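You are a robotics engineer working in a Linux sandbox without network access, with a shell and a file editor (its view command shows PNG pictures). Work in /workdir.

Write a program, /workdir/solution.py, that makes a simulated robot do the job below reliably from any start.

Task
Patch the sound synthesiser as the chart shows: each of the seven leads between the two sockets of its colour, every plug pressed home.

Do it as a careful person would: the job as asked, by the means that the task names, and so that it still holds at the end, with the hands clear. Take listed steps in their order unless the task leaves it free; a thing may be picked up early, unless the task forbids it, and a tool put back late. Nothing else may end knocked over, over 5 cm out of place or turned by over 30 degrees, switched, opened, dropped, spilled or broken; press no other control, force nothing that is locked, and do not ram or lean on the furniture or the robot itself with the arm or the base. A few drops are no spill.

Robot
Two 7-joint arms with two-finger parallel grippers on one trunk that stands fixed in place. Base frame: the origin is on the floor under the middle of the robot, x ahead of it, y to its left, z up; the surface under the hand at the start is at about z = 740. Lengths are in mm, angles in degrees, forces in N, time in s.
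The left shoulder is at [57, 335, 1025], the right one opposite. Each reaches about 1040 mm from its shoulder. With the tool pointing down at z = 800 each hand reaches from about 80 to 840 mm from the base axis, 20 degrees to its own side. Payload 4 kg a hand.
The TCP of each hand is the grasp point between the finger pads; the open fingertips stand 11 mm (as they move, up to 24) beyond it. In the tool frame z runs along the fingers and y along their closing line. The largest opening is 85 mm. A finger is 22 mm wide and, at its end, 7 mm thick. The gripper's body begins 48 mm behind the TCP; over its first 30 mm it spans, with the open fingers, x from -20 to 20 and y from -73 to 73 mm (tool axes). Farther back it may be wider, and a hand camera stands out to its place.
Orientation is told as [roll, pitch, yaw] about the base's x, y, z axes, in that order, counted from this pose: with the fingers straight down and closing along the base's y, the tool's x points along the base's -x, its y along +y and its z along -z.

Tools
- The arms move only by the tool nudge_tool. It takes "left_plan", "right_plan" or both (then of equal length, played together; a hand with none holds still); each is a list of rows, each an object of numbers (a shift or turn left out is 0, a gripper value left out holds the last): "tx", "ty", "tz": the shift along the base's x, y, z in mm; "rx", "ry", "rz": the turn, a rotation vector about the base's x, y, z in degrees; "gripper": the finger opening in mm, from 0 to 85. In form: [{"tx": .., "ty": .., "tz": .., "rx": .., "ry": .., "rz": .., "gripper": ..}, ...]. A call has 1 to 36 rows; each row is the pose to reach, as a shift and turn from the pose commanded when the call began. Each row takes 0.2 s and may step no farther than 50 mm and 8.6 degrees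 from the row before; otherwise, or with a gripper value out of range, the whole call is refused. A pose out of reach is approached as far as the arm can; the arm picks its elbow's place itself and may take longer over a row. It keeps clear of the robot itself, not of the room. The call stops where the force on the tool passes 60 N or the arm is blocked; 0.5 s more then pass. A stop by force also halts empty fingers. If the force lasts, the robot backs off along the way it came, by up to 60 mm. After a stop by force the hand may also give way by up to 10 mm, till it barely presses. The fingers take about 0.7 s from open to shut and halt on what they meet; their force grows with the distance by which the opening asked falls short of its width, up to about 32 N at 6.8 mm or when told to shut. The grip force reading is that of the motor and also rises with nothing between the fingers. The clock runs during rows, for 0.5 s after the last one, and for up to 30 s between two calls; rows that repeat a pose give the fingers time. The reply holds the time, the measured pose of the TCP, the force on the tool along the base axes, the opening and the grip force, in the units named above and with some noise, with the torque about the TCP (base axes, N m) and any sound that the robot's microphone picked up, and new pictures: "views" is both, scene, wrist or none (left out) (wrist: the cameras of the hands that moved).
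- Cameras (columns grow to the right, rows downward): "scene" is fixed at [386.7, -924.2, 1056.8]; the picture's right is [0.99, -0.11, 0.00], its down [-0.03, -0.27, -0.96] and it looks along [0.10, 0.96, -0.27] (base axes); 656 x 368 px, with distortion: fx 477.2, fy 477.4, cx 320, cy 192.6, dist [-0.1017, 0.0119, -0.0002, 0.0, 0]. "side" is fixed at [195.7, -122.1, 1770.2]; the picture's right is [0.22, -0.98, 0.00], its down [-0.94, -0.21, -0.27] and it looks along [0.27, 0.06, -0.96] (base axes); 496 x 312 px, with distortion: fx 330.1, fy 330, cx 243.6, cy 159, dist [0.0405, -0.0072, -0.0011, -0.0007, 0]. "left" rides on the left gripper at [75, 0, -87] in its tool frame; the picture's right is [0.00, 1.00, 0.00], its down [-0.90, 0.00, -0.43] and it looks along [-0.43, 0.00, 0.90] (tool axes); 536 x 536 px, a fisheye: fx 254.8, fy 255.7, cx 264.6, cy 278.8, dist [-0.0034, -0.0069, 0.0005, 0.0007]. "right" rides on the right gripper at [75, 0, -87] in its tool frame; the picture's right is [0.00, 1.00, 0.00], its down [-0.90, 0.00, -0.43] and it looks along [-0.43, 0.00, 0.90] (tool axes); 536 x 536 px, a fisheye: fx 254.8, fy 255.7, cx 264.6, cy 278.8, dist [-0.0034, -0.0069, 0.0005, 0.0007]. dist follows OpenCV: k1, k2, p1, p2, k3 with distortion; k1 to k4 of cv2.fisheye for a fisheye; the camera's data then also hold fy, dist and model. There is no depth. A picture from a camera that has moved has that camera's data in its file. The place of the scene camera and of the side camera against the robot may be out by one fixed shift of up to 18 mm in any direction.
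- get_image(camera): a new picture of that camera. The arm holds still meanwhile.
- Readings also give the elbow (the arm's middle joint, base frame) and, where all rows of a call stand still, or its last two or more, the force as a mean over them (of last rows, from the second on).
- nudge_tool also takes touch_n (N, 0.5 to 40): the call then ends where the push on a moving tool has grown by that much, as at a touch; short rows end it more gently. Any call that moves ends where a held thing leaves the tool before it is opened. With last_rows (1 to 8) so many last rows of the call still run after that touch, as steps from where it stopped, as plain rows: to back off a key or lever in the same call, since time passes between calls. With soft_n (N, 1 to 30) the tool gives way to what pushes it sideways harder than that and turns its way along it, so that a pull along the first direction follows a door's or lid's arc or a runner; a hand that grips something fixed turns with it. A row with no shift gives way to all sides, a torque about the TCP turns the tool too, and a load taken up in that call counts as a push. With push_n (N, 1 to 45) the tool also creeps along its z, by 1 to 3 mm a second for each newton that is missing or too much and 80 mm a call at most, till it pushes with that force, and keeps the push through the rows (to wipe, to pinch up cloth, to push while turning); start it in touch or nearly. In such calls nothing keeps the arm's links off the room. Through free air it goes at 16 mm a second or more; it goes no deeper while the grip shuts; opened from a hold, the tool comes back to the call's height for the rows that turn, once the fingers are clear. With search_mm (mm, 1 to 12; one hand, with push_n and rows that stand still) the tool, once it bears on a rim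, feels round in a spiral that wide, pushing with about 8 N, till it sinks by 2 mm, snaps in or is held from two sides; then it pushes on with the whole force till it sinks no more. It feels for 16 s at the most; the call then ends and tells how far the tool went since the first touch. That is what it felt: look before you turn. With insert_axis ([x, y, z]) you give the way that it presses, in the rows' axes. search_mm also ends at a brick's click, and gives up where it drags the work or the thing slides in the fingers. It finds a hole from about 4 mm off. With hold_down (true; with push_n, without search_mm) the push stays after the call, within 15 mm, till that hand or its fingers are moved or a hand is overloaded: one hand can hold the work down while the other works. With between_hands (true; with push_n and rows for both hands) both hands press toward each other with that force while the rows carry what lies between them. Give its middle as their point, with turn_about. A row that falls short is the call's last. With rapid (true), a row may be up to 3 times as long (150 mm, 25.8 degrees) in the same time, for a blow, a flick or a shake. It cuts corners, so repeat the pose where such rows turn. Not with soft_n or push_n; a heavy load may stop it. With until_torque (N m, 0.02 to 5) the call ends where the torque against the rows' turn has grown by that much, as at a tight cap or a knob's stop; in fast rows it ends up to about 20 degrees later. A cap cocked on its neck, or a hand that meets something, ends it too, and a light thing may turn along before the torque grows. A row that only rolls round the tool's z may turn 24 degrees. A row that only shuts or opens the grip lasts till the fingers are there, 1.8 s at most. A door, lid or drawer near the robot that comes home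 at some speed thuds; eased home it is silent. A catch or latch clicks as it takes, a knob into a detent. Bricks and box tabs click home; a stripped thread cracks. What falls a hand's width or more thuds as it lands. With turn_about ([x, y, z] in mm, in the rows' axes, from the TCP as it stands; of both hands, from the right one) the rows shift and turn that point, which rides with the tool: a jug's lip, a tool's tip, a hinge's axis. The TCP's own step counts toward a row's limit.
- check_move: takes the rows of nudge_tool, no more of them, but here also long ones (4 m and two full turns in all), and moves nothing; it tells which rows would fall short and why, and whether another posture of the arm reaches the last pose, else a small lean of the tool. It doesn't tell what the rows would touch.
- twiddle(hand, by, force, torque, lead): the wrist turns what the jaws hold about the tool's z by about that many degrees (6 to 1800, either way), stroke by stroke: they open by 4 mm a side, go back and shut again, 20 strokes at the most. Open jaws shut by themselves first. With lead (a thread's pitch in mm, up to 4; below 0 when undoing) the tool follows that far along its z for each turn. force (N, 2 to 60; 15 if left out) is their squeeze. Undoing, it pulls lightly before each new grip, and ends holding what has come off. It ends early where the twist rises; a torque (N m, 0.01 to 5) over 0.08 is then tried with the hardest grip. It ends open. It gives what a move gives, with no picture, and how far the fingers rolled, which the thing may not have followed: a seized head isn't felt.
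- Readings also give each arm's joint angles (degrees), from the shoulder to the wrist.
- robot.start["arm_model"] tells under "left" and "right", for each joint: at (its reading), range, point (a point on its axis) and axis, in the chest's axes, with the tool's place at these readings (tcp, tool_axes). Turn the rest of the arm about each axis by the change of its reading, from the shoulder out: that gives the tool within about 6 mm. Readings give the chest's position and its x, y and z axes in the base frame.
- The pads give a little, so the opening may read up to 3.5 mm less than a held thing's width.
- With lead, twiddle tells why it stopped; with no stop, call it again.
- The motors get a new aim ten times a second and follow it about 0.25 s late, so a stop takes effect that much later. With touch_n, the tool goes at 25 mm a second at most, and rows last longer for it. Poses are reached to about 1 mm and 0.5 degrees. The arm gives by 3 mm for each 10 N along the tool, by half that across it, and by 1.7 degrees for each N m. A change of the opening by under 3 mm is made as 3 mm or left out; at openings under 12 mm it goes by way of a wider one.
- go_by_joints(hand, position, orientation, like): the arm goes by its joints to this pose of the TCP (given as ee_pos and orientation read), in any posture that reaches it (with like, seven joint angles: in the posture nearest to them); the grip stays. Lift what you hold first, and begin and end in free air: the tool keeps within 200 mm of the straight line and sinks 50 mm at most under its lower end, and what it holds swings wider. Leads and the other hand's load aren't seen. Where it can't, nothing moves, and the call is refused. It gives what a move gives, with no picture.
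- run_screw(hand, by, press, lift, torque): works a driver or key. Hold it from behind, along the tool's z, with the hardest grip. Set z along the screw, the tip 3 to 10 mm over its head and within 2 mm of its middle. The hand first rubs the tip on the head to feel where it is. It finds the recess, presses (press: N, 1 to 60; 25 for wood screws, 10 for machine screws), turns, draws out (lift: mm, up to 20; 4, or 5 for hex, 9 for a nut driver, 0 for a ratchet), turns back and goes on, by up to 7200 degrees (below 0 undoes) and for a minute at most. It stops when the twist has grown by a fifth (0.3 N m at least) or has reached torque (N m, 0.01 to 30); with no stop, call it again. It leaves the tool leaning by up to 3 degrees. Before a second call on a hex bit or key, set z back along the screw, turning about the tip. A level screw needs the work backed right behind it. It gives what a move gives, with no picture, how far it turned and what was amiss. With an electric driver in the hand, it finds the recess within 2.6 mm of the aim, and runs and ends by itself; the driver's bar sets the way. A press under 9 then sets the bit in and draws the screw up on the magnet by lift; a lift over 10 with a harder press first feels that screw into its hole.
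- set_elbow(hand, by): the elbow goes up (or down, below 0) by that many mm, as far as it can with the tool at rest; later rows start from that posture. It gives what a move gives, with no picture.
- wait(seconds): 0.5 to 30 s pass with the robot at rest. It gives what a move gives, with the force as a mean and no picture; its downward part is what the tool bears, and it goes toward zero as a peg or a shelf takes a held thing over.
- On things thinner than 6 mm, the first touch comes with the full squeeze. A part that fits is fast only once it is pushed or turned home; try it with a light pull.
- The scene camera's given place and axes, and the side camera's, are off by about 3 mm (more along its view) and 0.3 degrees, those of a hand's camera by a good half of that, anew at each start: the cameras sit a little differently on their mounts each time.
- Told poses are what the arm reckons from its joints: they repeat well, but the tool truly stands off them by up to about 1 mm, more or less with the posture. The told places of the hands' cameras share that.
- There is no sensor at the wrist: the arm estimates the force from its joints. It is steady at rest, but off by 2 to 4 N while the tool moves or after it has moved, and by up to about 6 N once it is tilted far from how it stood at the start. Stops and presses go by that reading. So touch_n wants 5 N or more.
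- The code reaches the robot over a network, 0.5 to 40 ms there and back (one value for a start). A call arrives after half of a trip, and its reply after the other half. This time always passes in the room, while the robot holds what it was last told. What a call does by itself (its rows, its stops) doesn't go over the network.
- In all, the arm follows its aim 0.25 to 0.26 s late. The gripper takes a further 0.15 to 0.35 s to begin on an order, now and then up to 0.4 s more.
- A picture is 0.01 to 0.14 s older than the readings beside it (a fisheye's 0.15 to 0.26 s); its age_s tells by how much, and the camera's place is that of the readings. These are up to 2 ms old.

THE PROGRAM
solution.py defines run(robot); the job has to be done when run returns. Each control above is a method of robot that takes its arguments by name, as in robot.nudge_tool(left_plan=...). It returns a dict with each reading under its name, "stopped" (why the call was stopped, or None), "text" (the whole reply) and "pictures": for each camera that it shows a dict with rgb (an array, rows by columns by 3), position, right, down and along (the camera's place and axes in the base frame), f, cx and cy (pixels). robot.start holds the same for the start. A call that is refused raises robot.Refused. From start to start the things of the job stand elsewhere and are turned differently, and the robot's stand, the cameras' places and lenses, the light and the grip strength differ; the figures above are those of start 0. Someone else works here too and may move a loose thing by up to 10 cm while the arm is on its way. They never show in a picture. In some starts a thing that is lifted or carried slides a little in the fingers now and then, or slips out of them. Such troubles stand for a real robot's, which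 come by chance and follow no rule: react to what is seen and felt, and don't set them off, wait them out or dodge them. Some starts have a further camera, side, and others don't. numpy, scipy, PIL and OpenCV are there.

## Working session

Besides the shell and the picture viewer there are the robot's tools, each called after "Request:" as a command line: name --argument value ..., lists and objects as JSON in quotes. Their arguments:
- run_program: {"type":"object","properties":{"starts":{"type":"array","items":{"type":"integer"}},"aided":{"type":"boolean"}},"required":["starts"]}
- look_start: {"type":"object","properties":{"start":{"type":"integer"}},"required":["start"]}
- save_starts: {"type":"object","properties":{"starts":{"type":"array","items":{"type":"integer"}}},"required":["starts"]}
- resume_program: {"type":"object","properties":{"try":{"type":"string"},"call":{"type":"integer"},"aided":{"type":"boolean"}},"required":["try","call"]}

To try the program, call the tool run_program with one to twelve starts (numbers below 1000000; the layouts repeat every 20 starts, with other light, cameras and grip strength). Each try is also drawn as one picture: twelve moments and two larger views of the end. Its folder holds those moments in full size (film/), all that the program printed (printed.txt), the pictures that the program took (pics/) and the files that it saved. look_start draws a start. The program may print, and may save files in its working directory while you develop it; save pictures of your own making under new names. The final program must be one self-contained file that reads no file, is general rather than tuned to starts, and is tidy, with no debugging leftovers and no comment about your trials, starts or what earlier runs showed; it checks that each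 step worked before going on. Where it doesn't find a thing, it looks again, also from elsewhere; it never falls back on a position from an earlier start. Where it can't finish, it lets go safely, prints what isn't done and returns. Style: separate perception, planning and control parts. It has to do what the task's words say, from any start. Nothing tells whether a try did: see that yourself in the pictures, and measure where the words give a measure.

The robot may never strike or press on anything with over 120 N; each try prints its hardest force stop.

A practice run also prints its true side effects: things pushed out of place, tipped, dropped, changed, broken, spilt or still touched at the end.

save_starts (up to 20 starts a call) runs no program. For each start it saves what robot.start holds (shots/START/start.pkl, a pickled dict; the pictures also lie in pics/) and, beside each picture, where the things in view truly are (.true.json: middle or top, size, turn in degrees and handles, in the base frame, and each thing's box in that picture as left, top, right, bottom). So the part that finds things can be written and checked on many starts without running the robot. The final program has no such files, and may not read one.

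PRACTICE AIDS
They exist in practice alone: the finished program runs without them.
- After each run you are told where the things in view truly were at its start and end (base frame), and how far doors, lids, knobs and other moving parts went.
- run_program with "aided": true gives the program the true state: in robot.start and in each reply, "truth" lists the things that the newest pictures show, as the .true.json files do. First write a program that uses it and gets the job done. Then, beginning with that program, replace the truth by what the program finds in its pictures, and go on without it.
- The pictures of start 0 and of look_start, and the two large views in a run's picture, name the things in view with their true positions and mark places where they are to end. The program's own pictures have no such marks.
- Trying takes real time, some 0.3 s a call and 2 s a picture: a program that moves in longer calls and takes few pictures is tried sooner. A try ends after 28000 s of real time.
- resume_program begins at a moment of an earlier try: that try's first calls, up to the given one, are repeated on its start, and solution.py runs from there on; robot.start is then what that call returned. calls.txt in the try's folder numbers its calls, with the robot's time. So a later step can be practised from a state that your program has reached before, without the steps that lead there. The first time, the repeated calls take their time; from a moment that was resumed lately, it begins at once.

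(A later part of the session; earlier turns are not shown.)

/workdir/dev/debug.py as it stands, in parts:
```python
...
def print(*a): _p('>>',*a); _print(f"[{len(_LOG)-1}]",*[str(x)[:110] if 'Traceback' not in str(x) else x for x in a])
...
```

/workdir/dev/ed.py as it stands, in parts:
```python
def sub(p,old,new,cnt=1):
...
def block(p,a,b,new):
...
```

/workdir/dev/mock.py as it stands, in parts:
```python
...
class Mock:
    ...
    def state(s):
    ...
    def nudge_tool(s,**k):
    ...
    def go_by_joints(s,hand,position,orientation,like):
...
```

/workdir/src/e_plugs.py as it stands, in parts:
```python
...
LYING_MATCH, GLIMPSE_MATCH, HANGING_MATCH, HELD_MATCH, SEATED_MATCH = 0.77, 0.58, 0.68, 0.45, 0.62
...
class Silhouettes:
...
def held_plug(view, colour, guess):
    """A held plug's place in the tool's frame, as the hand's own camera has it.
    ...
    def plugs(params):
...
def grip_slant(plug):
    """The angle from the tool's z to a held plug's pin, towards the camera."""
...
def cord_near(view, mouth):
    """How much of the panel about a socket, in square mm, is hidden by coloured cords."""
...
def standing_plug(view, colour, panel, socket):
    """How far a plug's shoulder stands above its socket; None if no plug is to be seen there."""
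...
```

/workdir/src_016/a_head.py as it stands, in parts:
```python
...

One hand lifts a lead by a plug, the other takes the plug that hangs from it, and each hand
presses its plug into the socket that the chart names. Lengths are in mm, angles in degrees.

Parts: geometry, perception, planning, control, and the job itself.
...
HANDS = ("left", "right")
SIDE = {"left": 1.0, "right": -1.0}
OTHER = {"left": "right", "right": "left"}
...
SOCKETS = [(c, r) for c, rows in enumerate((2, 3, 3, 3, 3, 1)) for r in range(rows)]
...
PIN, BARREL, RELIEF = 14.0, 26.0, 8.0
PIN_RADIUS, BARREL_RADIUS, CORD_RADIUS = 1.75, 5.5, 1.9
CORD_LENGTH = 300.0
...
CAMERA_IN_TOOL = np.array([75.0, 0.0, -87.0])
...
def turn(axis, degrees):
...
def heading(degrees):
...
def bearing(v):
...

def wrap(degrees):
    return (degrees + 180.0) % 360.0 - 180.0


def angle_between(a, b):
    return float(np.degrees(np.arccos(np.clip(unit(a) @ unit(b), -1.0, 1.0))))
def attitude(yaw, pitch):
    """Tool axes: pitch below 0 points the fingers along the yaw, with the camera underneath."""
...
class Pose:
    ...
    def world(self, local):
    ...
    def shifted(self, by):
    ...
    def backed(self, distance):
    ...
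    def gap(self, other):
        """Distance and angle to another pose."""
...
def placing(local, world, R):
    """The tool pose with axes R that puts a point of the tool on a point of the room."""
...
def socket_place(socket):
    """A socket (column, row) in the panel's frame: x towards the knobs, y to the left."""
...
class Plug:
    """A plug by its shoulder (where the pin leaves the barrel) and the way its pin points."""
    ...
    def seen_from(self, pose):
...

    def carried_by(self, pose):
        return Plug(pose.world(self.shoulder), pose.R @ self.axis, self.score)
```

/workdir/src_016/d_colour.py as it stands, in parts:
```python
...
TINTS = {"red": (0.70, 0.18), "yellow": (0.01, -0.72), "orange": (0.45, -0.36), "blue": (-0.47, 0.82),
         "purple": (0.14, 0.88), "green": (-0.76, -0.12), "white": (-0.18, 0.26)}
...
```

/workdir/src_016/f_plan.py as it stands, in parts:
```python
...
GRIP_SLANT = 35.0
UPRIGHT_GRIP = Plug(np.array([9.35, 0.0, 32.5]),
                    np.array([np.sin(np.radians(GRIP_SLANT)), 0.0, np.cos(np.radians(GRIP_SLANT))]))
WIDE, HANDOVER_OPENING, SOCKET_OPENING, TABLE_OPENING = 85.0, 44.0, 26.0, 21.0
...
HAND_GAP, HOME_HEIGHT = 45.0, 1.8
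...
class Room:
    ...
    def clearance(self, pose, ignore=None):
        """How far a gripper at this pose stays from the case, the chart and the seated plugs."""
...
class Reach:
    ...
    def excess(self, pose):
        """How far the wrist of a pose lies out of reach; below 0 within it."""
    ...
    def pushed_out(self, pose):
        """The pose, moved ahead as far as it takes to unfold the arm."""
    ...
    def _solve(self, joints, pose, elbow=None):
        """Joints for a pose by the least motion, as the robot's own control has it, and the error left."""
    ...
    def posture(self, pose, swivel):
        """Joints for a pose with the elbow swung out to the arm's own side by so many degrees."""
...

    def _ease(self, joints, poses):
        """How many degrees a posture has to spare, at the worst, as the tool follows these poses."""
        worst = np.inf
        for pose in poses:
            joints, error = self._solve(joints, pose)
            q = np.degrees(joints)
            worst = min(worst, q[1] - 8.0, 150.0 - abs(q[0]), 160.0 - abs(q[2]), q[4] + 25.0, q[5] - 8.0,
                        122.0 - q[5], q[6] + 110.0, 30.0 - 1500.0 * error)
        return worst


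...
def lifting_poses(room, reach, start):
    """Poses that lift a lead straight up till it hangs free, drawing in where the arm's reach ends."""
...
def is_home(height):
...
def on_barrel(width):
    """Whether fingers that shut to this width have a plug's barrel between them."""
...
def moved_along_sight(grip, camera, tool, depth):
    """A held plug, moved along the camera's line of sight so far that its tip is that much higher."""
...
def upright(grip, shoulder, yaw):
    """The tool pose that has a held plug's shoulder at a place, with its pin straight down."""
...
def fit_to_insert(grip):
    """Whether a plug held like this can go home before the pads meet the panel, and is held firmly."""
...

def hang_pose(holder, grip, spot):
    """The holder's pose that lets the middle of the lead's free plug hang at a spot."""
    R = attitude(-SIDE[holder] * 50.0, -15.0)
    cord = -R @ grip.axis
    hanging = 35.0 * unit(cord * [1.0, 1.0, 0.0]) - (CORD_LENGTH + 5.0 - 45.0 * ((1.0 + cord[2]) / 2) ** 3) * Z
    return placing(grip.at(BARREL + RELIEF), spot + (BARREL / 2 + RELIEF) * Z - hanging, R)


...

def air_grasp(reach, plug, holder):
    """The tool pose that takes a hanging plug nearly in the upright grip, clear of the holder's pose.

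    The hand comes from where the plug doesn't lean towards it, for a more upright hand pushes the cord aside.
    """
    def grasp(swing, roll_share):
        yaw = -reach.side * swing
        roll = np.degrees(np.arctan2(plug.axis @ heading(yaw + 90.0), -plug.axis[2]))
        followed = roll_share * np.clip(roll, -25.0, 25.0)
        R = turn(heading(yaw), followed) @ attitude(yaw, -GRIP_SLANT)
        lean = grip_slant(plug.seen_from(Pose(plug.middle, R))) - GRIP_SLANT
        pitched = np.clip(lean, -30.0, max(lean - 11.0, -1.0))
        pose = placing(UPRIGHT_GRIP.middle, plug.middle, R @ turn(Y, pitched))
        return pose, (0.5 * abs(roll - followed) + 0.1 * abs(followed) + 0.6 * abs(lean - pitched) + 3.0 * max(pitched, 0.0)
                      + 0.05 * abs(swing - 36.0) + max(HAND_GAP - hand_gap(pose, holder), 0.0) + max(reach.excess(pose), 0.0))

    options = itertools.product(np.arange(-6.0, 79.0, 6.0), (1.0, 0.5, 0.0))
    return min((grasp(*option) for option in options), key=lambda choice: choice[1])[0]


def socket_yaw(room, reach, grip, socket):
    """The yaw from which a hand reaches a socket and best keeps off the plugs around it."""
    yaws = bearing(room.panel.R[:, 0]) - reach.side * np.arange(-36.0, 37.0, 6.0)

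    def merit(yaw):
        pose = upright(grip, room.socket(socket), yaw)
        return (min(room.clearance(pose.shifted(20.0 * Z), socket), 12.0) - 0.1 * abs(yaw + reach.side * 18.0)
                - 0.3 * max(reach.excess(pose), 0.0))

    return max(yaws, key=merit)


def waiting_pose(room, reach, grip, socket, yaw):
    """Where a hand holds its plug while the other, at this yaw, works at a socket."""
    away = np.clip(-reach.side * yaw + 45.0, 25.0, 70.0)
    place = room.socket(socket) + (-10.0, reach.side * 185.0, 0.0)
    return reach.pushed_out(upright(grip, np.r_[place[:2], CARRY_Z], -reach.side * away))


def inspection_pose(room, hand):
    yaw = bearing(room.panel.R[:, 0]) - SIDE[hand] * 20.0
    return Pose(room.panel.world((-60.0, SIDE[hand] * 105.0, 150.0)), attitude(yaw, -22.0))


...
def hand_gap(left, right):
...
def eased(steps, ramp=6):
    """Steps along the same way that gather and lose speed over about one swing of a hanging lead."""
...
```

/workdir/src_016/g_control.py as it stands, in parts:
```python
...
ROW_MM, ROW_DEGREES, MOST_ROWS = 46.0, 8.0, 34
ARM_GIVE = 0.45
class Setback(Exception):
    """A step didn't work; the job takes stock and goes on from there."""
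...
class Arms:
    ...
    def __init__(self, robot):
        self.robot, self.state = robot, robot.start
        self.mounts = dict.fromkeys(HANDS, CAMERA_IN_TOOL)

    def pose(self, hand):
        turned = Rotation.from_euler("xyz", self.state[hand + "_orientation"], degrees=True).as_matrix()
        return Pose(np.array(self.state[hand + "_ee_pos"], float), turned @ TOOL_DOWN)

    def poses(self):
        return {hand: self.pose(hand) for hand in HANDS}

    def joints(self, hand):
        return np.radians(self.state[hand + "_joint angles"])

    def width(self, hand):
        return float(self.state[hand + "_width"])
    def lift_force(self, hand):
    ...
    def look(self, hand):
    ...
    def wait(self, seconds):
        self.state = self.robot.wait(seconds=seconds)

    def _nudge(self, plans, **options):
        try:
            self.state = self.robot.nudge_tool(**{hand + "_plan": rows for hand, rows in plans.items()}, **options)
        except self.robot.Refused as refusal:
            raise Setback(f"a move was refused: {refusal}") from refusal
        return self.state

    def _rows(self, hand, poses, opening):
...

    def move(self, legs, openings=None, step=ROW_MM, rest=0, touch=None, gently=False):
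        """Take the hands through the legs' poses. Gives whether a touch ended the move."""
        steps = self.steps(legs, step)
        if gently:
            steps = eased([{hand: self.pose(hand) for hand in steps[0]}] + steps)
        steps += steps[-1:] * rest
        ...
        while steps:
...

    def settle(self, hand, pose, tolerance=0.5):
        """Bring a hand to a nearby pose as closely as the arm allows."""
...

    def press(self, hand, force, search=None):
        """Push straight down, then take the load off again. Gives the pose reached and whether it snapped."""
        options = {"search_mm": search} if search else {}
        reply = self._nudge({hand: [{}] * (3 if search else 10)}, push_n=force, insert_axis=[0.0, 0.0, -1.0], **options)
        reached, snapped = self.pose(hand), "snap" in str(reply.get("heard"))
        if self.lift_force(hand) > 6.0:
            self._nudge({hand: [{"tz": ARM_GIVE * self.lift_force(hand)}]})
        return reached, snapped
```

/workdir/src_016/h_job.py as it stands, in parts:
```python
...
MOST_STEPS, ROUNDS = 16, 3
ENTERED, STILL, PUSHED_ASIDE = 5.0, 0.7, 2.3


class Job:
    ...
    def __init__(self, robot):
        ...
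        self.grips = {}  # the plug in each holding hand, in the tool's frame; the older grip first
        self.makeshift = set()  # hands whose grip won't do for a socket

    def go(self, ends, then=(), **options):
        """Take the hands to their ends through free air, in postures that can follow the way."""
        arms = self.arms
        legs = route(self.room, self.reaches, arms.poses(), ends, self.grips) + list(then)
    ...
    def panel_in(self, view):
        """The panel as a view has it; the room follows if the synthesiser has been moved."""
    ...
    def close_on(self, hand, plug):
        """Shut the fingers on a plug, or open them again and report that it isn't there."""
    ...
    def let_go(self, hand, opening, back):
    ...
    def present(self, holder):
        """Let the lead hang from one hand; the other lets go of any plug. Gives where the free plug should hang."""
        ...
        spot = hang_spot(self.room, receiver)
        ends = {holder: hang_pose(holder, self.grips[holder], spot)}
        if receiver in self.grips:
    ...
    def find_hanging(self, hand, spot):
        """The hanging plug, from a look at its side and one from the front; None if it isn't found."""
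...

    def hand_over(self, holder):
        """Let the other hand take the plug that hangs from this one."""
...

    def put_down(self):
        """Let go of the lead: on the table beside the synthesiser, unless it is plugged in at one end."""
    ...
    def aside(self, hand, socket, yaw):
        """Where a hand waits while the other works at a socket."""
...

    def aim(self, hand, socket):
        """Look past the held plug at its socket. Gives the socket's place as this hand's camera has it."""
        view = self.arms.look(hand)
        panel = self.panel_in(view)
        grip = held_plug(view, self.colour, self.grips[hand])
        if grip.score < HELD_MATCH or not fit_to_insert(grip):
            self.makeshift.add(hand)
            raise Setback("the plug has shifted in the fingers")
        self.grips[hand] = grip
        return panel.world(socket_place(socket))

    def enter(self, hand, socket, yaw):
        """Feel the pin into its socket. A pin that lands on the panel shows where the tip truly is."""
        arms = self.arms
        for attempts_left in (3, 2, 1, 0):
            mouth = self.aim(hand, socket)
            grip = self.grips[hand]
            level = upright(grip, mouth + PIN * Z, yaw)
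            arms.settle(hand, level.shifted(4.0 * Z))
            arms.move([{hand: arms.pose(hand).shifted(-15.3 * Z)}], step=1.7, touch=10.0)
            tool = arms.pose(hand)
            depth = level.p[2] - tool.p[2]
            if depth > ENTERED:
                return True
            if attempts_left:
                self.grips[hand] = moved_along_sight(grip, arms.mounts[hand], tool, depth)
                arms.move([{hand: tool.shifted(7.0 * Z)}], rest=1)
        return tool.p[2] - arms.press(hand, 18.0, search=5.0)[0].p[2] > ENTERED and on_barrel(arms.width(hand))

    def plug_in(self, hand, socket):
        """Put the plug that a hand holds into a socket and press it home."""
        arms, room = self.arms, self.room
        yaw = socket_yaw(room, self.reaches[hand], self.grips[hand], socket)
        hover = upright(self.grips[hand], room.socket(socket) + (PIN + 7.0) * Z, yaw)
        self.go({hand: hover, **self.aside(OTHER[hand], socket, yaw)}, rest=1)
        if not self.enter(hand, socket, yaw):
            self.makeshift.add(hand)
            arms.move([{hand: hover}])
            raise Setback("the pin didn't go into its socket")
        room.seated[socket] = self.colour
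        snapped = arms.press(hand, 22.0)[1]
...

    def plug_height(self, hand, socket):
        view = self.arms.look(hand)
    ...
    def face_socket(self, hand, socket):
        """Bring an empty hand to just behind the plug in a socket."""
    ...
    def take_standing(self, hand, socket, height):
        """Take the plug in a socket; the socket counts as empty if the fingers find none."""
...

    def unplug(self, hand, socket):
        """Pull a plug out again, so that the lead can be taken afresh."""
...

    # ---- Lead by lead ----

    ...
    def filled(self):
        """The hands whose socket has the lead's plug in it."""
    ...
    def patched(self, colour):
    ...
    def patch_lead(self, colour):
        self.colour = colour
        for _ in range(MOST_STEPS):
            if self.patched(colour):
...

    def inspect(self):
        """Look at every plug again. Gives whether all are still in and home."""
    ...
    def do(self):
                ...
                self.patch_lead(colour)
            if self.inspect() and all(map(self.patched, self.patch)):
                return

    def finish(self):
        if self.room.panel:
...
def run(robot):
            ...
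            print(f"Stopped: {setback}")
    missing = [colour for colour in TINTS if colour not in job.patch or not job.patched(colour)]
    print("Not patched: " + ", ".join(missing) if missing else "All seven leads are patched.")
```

```bash
cd /workdir && cat > /tmp/e.py <<'E'
exec(open('/workdir/dev/ed.py').read())
# ---- control
sub('g_control.py','''        self.mounts = dict.fromkeys(HANDS, CAMERA_IN_TOOL)
''','''        self.mounts = dict.fromkeys(HANDS, CAMERA_IN_TOOL)
        self.snaps = self.pops = 0  # how often a plug was heard to go home, and to come out

    def _note(self, reply):
        self.state = reply
        self.snaps += str(reply.get("heard")).count("snap")
        self.pops += str(reply.get("heard")).count("pop")
        return reply

    @property
    def latched(self):
        return self.snaps - self.pops
''')
sub('g_control.py','self.state = self.robot.wait(seconds=seconds)','self._note(self.robot.wait(seconds=seconds))')
sub('g_control.py','''            self.state = self.robot.nudge_tool(**{hand + "_plan": rows for hand, rows in plans.items()}, **options)
        except self.robot.Refused as refusal:
            raise Setback(f"a move was refused: {refusal}") from refusal
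        return self.state
''','''            return self._note(self.robot.nudge_tool(**{hand + "_plan": rows for hand, rows in plans.items()}, **options))
        except self.robot.Refused as refusal:
            raise Setback(f"a move was refused: {refusal}") from refusal
''')
block('g_control.py','    def move(self','    def settle(','''    def _follow(self, steps, openings=None, **options):
        return self._nudge({hand: self._rows(hand, [poses[hand] for poses in steps], (openings or {}).get(hand))
                            for hand in steps[0]}, **options)

    def _retrace(self, way):
        """Take the hands back to the start of a way that they have followed in part."""
        def distance(k):
            return sum(np.dot(self.pose(hand).gap(pose), (1.0, 5.0)) for hand, pose in way[k].items())

        self._follow(self.steps(way[min(range(len(way)), key=distance)::-1])[:MOST_ROWS])

    def move(self, legs, openings=None, step=ROW_MM, rest=0, touch=None, gently=False):
        """Take the hands through the legs' poses. Gives whether a touch ended the move."""
        steps = self.steps(legs, step)
        if gently:
            steps = eased([{hand: self.pose(hand) for hand in steps[0]}] + steps)
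        steps += steps[-1:] * rest
        while steps:
            starts = {hand: self.pose(hand) for hand in steps[0]}
            batch = list(itertools.takewhile(lambda poses: all(starts[hand].gap(pose)[1] < 165.0 for hand, pose in poses.items()),
                                             steps[:MOST_ROWS]))
            steps = steps[len(batch):]
            stopped = self._follow(batch, openings, **({} if touch is None else {"touch_n": touch}))["stopped"]
            if stopped and touch is not None:
                return True
            if stopped:
                raise Setback(stopped)
            for hand, pose in batch[-1].items():
                distance, angle = self.pose(hand).gap(pose)
                if touch is None and (distance > 20.0 or angle > 5.0):
                    self._retrace([starts] + batch)
                    raise Setback(f"the {hand} hand fell short by {distance:.0f} mm and {angle:.0f} degrees")
        return False

    def take_posture(self, hand, joints):
        """Bring the arm into another posture for the pose that it has, if there is a way to it."""
        with contextlib.suppress(self.robot.Refused):
            self._note(self.robot.go_by_joints(hand=hand, position=self.state[hand + "_ee_pos"],
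                                               orientation=self.state[hand + "_orientation"], like=np.degrees(joints).tolist()))

''')
block('g_control.py','    def press(',None,'''    def press(self, hand, force, search=None):
        """Push straight down, then take the load off again. Gives the pose reached."""
        options = {"search_mm": search} if search else {}
        self._nudge({hand: [{}] * (3 if search else 10)}, push_n=force, insert_axis=[0.0, 0.0, -1.0], **options)
        reached = self.pose(hand)
        if self.lift_force(hand) > 6.0:
            self._nudge({hand: [{"tz": ARM_GIVE * self.lift_force(hand)}]})
        return reached
''')
# ---- planning
sub('f_plan.py','''    def _ease(self, joints, poses):''','''    def follows(self, joints, poses):
        """Whether the tool can follow these poses from a posture."""
        for pose in poses:
            joints, error = self._solve(joints, pose)
            if error > 0.01:
                return False
        return True

    def _ease(self, joints, poses):''')
block('f_plan.py','def air_grasp(','def socket_yaw(','''def air_grasps(reach, plug, holder):
    """Tool poses that take a hanging plug nearly in the upright grip, clear of the holder's pose; the best first.

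    The hand comes from where the plug doesn't lean towards it, for a more upright hand pushes the cord aside.
    """
    def grasp(swing, roll_share):
        yaw = -reach.side * swing
        roll = np.degrees(np.arctan2(plug.axis @ heading(yaw + 90.0), -plug.axis[2]))
        followed = roll_share * np.clip(roll, -25.0, 25.0)
        R = turn(heading(yaw), followed) @ attitude(yaw, -GRIP_SLANT)
        lean = grip_slant(plug.seen_from(Pose(plug.middle, R))) - GRIP_SLANT
        pitched = np.clip(lean, -18.0, max(lean - 11.0, -1.0))
        pose = placing(UPRIGHT_GRIP.middle, plug.middle, R @ turn(Y, pitched))
        return pose, (0.5 * abs(roll - followed) + 0.1 * abs(followed) + 0.6 * abs(lean - pitched) + 3.0 * max(pitched, 0.0)
                      + 0.05 * abs(swing - 36.0) + max(HAND_GAP - hand_gap(pose, holder), 0.0) + max(reach.excess(pose), 0.0))

    options = itertools.product(np.arange(-6.0, 79.0, 6.0), (1.0, 0.5, 0.0))
    return [pose for pose, _ in sorted((grasp(*option) for option in options), key=lambda choice: choice[1])]


''')
sub('f_plan.py','''def waiting_pose(''','''def sweeping_poses(room, centre, socket, sense):
    """A widening spiral about a pose over a socket, drawn in where the gripper would meet something."""
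    least = min(room.clearance(centre, socket), 3.0)
    poses = []
    for degrees in np.arange(0.0, 841.0, 40.0):
        offset = room.panel.R @ (min(0.3 + degrees / 700.0, 1.0) * heading(sense * degrees) * (12.0, 18.0, 0.0))
        while room.clearance(centre.shifted(offset), socket) < least - 0.5:
            offset = 0.8 * offset
        poses.append(centre.shifted(offset))
    return [centre] + poses + [centre]


def waiting_pose(''')
sub('f_plan.py','''def inspection_pose(room, hand):
    yaw = bearing(room.panel.R[:, 0]) - SIDE[hand] * 20.0
    return Pose(room.panel.world((-60.0, SIDE[hand] * 105.0, 150.0)), attitude(yaw, -22.0))
''','''def inspection_poses(room, hand):
    """Poses from which the hand's camera sees the fronts of the seated plugs."""
    return [Pose(room.panel.world((x, SIDE[hand] * y, z)), attitude(bearing(room.panel.R[:, 0]) - SIDE[hand] * swing, pitch))
            for x, y, z, swing, pitch in ((-60.0, 105.0, 150.0, 20.0, -22.0), (-45.0, 165.0, 125.0, 22.0, -30.0))]
''')
sub('f_plan.py','''def hang_pose(holder, grip, spot):
    """The holder's pose that lets the middle of the lead's free plug hang at a spot."""
    R = attitude(-SIDE[holder] * 50.0, -15.0)
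''','''def hang_pose(holder, grip, spot, attempt):
    """The holder's pose that lets the middle of the lead's free plug hang at a spot, turned anew for each attempt."""
    R = attitude(-SIDE[holder] * (50.0, 25.0, 70.0)[attempt % 3], -15.0)
''')
# ---- job
sub('h_job.py','''ENTERED, STILL, PUSHED_ASIDE = 5.0, 0.7, 2.3
''','''ENTERED, DETENT, STILL, PUSHED_ASIDE = 5.0, 7.7, 0.7, 2.3
CORD_AREA, MOST_SWEEPS, CLEARLY_PROUD = 20.0, 4, 3.0
''')
sub('h_job.py','''        self.makeshift = set()  # hands whose grip won't do for a socket
''','''        self.makeshift = set()  # hands whose grip won't do for a socket
        self.cramped = set()  # sockets at which a cord may get under the plug
        self.sweeps = dict.fromkeys(SOCKETS, 0)
        self.fumbles = 0  # hand-overs of this lead that didn't work
''')
sub('h_job.py','hang_pose(holder, self.grips[holder], spot)}','hang_pose(holder, self.grips[holder], spot, self.fumbles)}')
block('h_job.py','    def hand_over(','    def put_down(','''    def take_hanging(self, hand, plug):
        arms, reach = self.arms, self.reaches[hand]
        for grasp in air_grasps(reach, plug, arms.pose(OTHER[hand])):
            legs = [{hand: grasp.backed(55.0)}, {hand: grasp}]
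            if reach.follows(arms.joints(hand), [step[hand] for step in arms.steps(legs)]):
                break
        else:
            raise Setback("the hanging plug is out of reach")
        arms.move(legs, openings={hand: HANDOVER_OPENING}, step=18.0)
        self.close_on(hand, plug)
        found = held_plug(arms.look(hand), self.colour, self.grips[hand])
        if found.score < HELD_MATCH or np.linalg.norm(found.shoulder - self.grips[hand].shoulder) > PUSHED_ASIDE:
            self.let_go(hand, HANDOVER_OPENING, 60.0)
            raise Setback("the plug moved as it was taken")

    def hand_over(self, holder):
        """Let the other hand take the plug that hangs from this one."""
        try:
            plug = self.find_hanging(OTHER[holder], self.present(holder))
            if not plug:
                self.put_down()
                raise Setback("no plug was found hanging from the lead")
            self.take_hanging(OTHER[holder], plug)
        except Setback:
            self.fumbles += 1
            raise

''')
block('h_job.py','    def aim(','    def plug_height(','''    def aim(self, hand, socket):
        """Look past the held plug at its socket. Gives the socket's place as this hand's camera has it."""
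        view = self.arms.look(hand)
        mouth = self.panel_in(view).world(socket_place(socket))
        grip = held_plug(view, self.colour, self.grips[hand])
        if grip.score < HELD_MATCH or not fit_to_insert(grip):
            self.makeshift.add(hand)
            raise Setback("the plug has shifted in the fingers")
        self.grips[hand] = grip
        if cord_near(view, mouth) > CORD_AREA:
            self.cramped.add(socket)
        return mouth

    def enter(self, hand, socket, yaw):
        """Feel the pin into its socket; one that lands on the panel shows where the tip truly is.

        Gives the tool's pose for the tip at the socket's mouth.
        """
        arms = self.arms
        for attempts_left in (3, 2, 1, 0):
            mouth = self.aim(hand, socket)
            grip = self.grips[hand]
            level = upright(grip, mouth + PIN * Z, yaw)
            arms.settle(hand, level.shifted(4.0 * Z))
            arms.move([{hand: arms.pose(hand).shifted(-15.3 * Z)}], step=1.7, touch=10.0)
            tool = arms.pose(hand)
            depth = level.p[2] - tool.p[2]
            if depth > ENTERED:
                return tool.shifted((depth + DETENT) / 2 * Z)
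            if attempts_left:
                self.grips[hand] = moved_along_sight(grip, arms.mounts[hand], tool, depth)
                arms.move([{hand: tool.shifted(7.0 * Z)}], rest=1)
        reached = arms.press(hand, 18.0, search=5.0)
        if tool.p[2] - reached.p[2] < ENTERED or not on_barrel(arms.width(hand)):
            self.makeshift.add(hand)
            arms.move([{hand: tool.shifted(7.0 * Z)}])
            raise Setback("the pin didn't go into its socket")
        return Pose(np.r_[reached.p[:2], tool.p[2]], tool.R)

    def sweep(self, hand, socket, level):
        """Draw the pin out and circle it just over the panel, to push cords away from the socket."""
        self.sweeps[socket] += 1
        centre = level.shifted(1.3 * Z)
        self.arms.move([{hand: centre}], step=4.0, rest=1)
        poses = sweeping_poses(self.room, centre, socket, (-1.0) ** self.sweeps[socket])
        self.arms.move([{hand: pose} for pose in poses + [level.shifted(7.0 * Z)]], step=14.0, rest=1)

    def plug_in(self, hand, socket):
        """Put the plug that a hand holds into a socket and press it home."""
        arms, room = self.arms, self.room
        yaw = socket_yaw(room, self.reaches[hand], self.grips[hand], socket)
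        hover = upright(self.grips[hand], room.socket(socket) + (PIN + 7.0) * Z, yaw)
        self.go({hand: hover, **self.aside(OTHER[hand], socket, yaw)}, rest=1)
        latched = arms.latched
        level = self.enter(hand, socket, yaw)
        if socket in self.cramped and arms.latched <= latched:
            self.sweep(hand, socket, level)
            self.enter(hand, socket, yaw)
        room.seated[socket] = self.colour
        arms.press(hand, 22.0)
        self.let_go(hand, SOCKET_OPENING, 50.0)
        self.see_home(hand, socket, latched + 1)

    def see_home(self, hand, socket, latched):
        """From just behind a socket: check by eye and ear that its plug is home, or take it afresh and press again.

        A plug that still doesn't snap home stands on a cord, and is pulled out for another go.
        """
        arms = self.arms
        for force, last in ((24.0, False), (30.0, True)):
            height = self.plug_height(hand, socket)
            if arms.latched >= latched and is_home(height):
                return
            self.take_standing(hand, socket, height)
            arms.press(hand, force)
            if last and arms.latched < latched and self.sweeps[socket] < MOST_SWEEPS:
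                self.cramped.add(socket)
                self.pull_out(hand, socket)
                raise Setback("a plug doesn't snap home, so it is put in again")
            self.let_go(hand, SOCKET_OPENING, 50.0)
            if arms.latched >= latched:
                return
        self.unsure.add(self.room.seated[socket])
        raise Setback("a plug doesn't snap home")

''')
sub('h_job.py','''        self.sweeps = dict.fromkeys(SOCKETS, 0)
''','''        self.sweeps = dict.fromkeys(SOCKETS, 0)
        self.unsure = set()  # leads with a plug that is in its socket, but wasn't heard to go home
''')
block('h_job.py','    def unplug(','    # ---- Lead by lead','''    def pull_out(self, hand, socket):
        del self.room.seated[socket]
        pose = self.arms.pose(hand)
        self.arms.move([{hand: pose.shifted(30.0 * Z)}], step=8.0)
        loose = len(self.grips) == 1 and not self.filled()
        way = lifting_poses(self.room, self.reaches[hand], pose) if loose else [pose.shifted(90.0 * Z)]
        self.arms.move([{hand: pose} for pose in way], step=25.0)

    def unplug(self, hand, socket):
        """Pull a plug out again, so that the lead can be taken afresh."""
        self.face_socket(hand, socket)
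        self.take_standing(hand, socket, self.plug_height(hand, socket))
        self.pull_out(hand, socket)

''')
sub('h_job.py','''        self.colour = colour
        for _ in range(MOST_STEPS):''','''        self.colour, self.fumbles = colour, 0
        for _ in range(MOST_STEPS):''')
block('h_job.py','    def inspect(','    def do(','''    def doubtful_sockets(self):
        """Look at all plugs from several places. Gives the sockets whose plug seems missing or proud."""
        room, views = self.room, []
        for poses in zip(*[inspection_poses(room, hand) for hand in HANDS]):
            self.go({hand: self.reaches[hand].pushed_out(pose) for hand, pose in zip(HANDS, poses)},
                    openings=dict.fromkeys(HANDS, WIDE), rest=1)
            for view in map(self.arms.look, HANDS):
                with contextlib.suppress(Setback):
                    views.append((view, self.panel_in(view)))
        all_heard = self.arms.latched >= len(room.seated)
        doubtful = []
        for socket, colour in room.seated.items():
            heights = [standing_plug(view, colour, panel, socket) for view, panel in views]
            heights = [height for height in heights if height is not None] or [np.inf]
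            if min(heights) > CLEARLY_PROUD or not (all_heard or is_home(np.median(heights))):
                doubtful.append(socket)
        return doubtful

    def inspect(self):
        """Check that every plug is still in and home, and press those again that aren't."""
        for socket in self.doubtful_sockets():
            self.colour = self.room.seated[socket]
            hand = "left" if socket_place(socket)[1] > 0 else "right"
            try:
                self.face_socket(hand, socket)
                self.see_home(hand, socket, -np.inf)
            except Setback as setback:
                print(f"{self.colour} lead: {setback}")

''')
sub('h_job.py','''            if self.inspect() and all(map(self.patched, self.patch)):
                return
''','''            self.inspect()
            if all(map(self.patched, self.patch)):
                return
''')
sub('h_job.py','''    missing = [colour for colour in TINTS if colour not in job.patch or not job.patched(colour)]
''','''    missing = [colour for colour in TINTS if colour not in job.patch or not job.patched(colour) or colour in job.unsure]
''')
sub('a_head.py','''def wrap(degrees):
    return (degrees + 180.0) % 360.0 - 180.0


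''','')
sub('a_head.py','''
    def carried_by(self, pose):
        return Plug(pose.world(self.shoulder), pose.R @ self.axis, self.score)
''','')
sub('a_head.py','PIN_RADIUS, BARREL_RADIUS, CORD_RADIUS = 1.75, 5.5, 1.9','PIN_RADIUS, BARREL_RADIUS = 1.75, 5.5')
sub('a_head.py','''One hand lifts a lead by a plug, the other takes the plug that hangs from it, and each hand
presses its plug into the socket that the chart names. Lengths are in mm, angles in degrees.
''','''One hand lifts a lead from above by a plug. The other takes the plug that hangs from it in a grip
that suits a socket, the first hand takes its own plug afresh in the same way, and each hand then
presses its plug into the socket that the chart names. Lengths are in mm, angles in degrees.
''')
E
python3 /tmp/e.py; grep -n "wrap(\|carried_by\|CORD_RADIUS" src/*.py dev/mock.py dev/debug.py; cat dev/two.py
```

```text
def patch_order(p): return ['yellow','white']
def _do(self):
    self.find_synthesiser(); self.study_chart(); self.survey(list(self.patch))
    for c in patch_order(self.patch): self.patch_lead(c)
    self.inspect()
Job.do=_do
_S['most']=6
```

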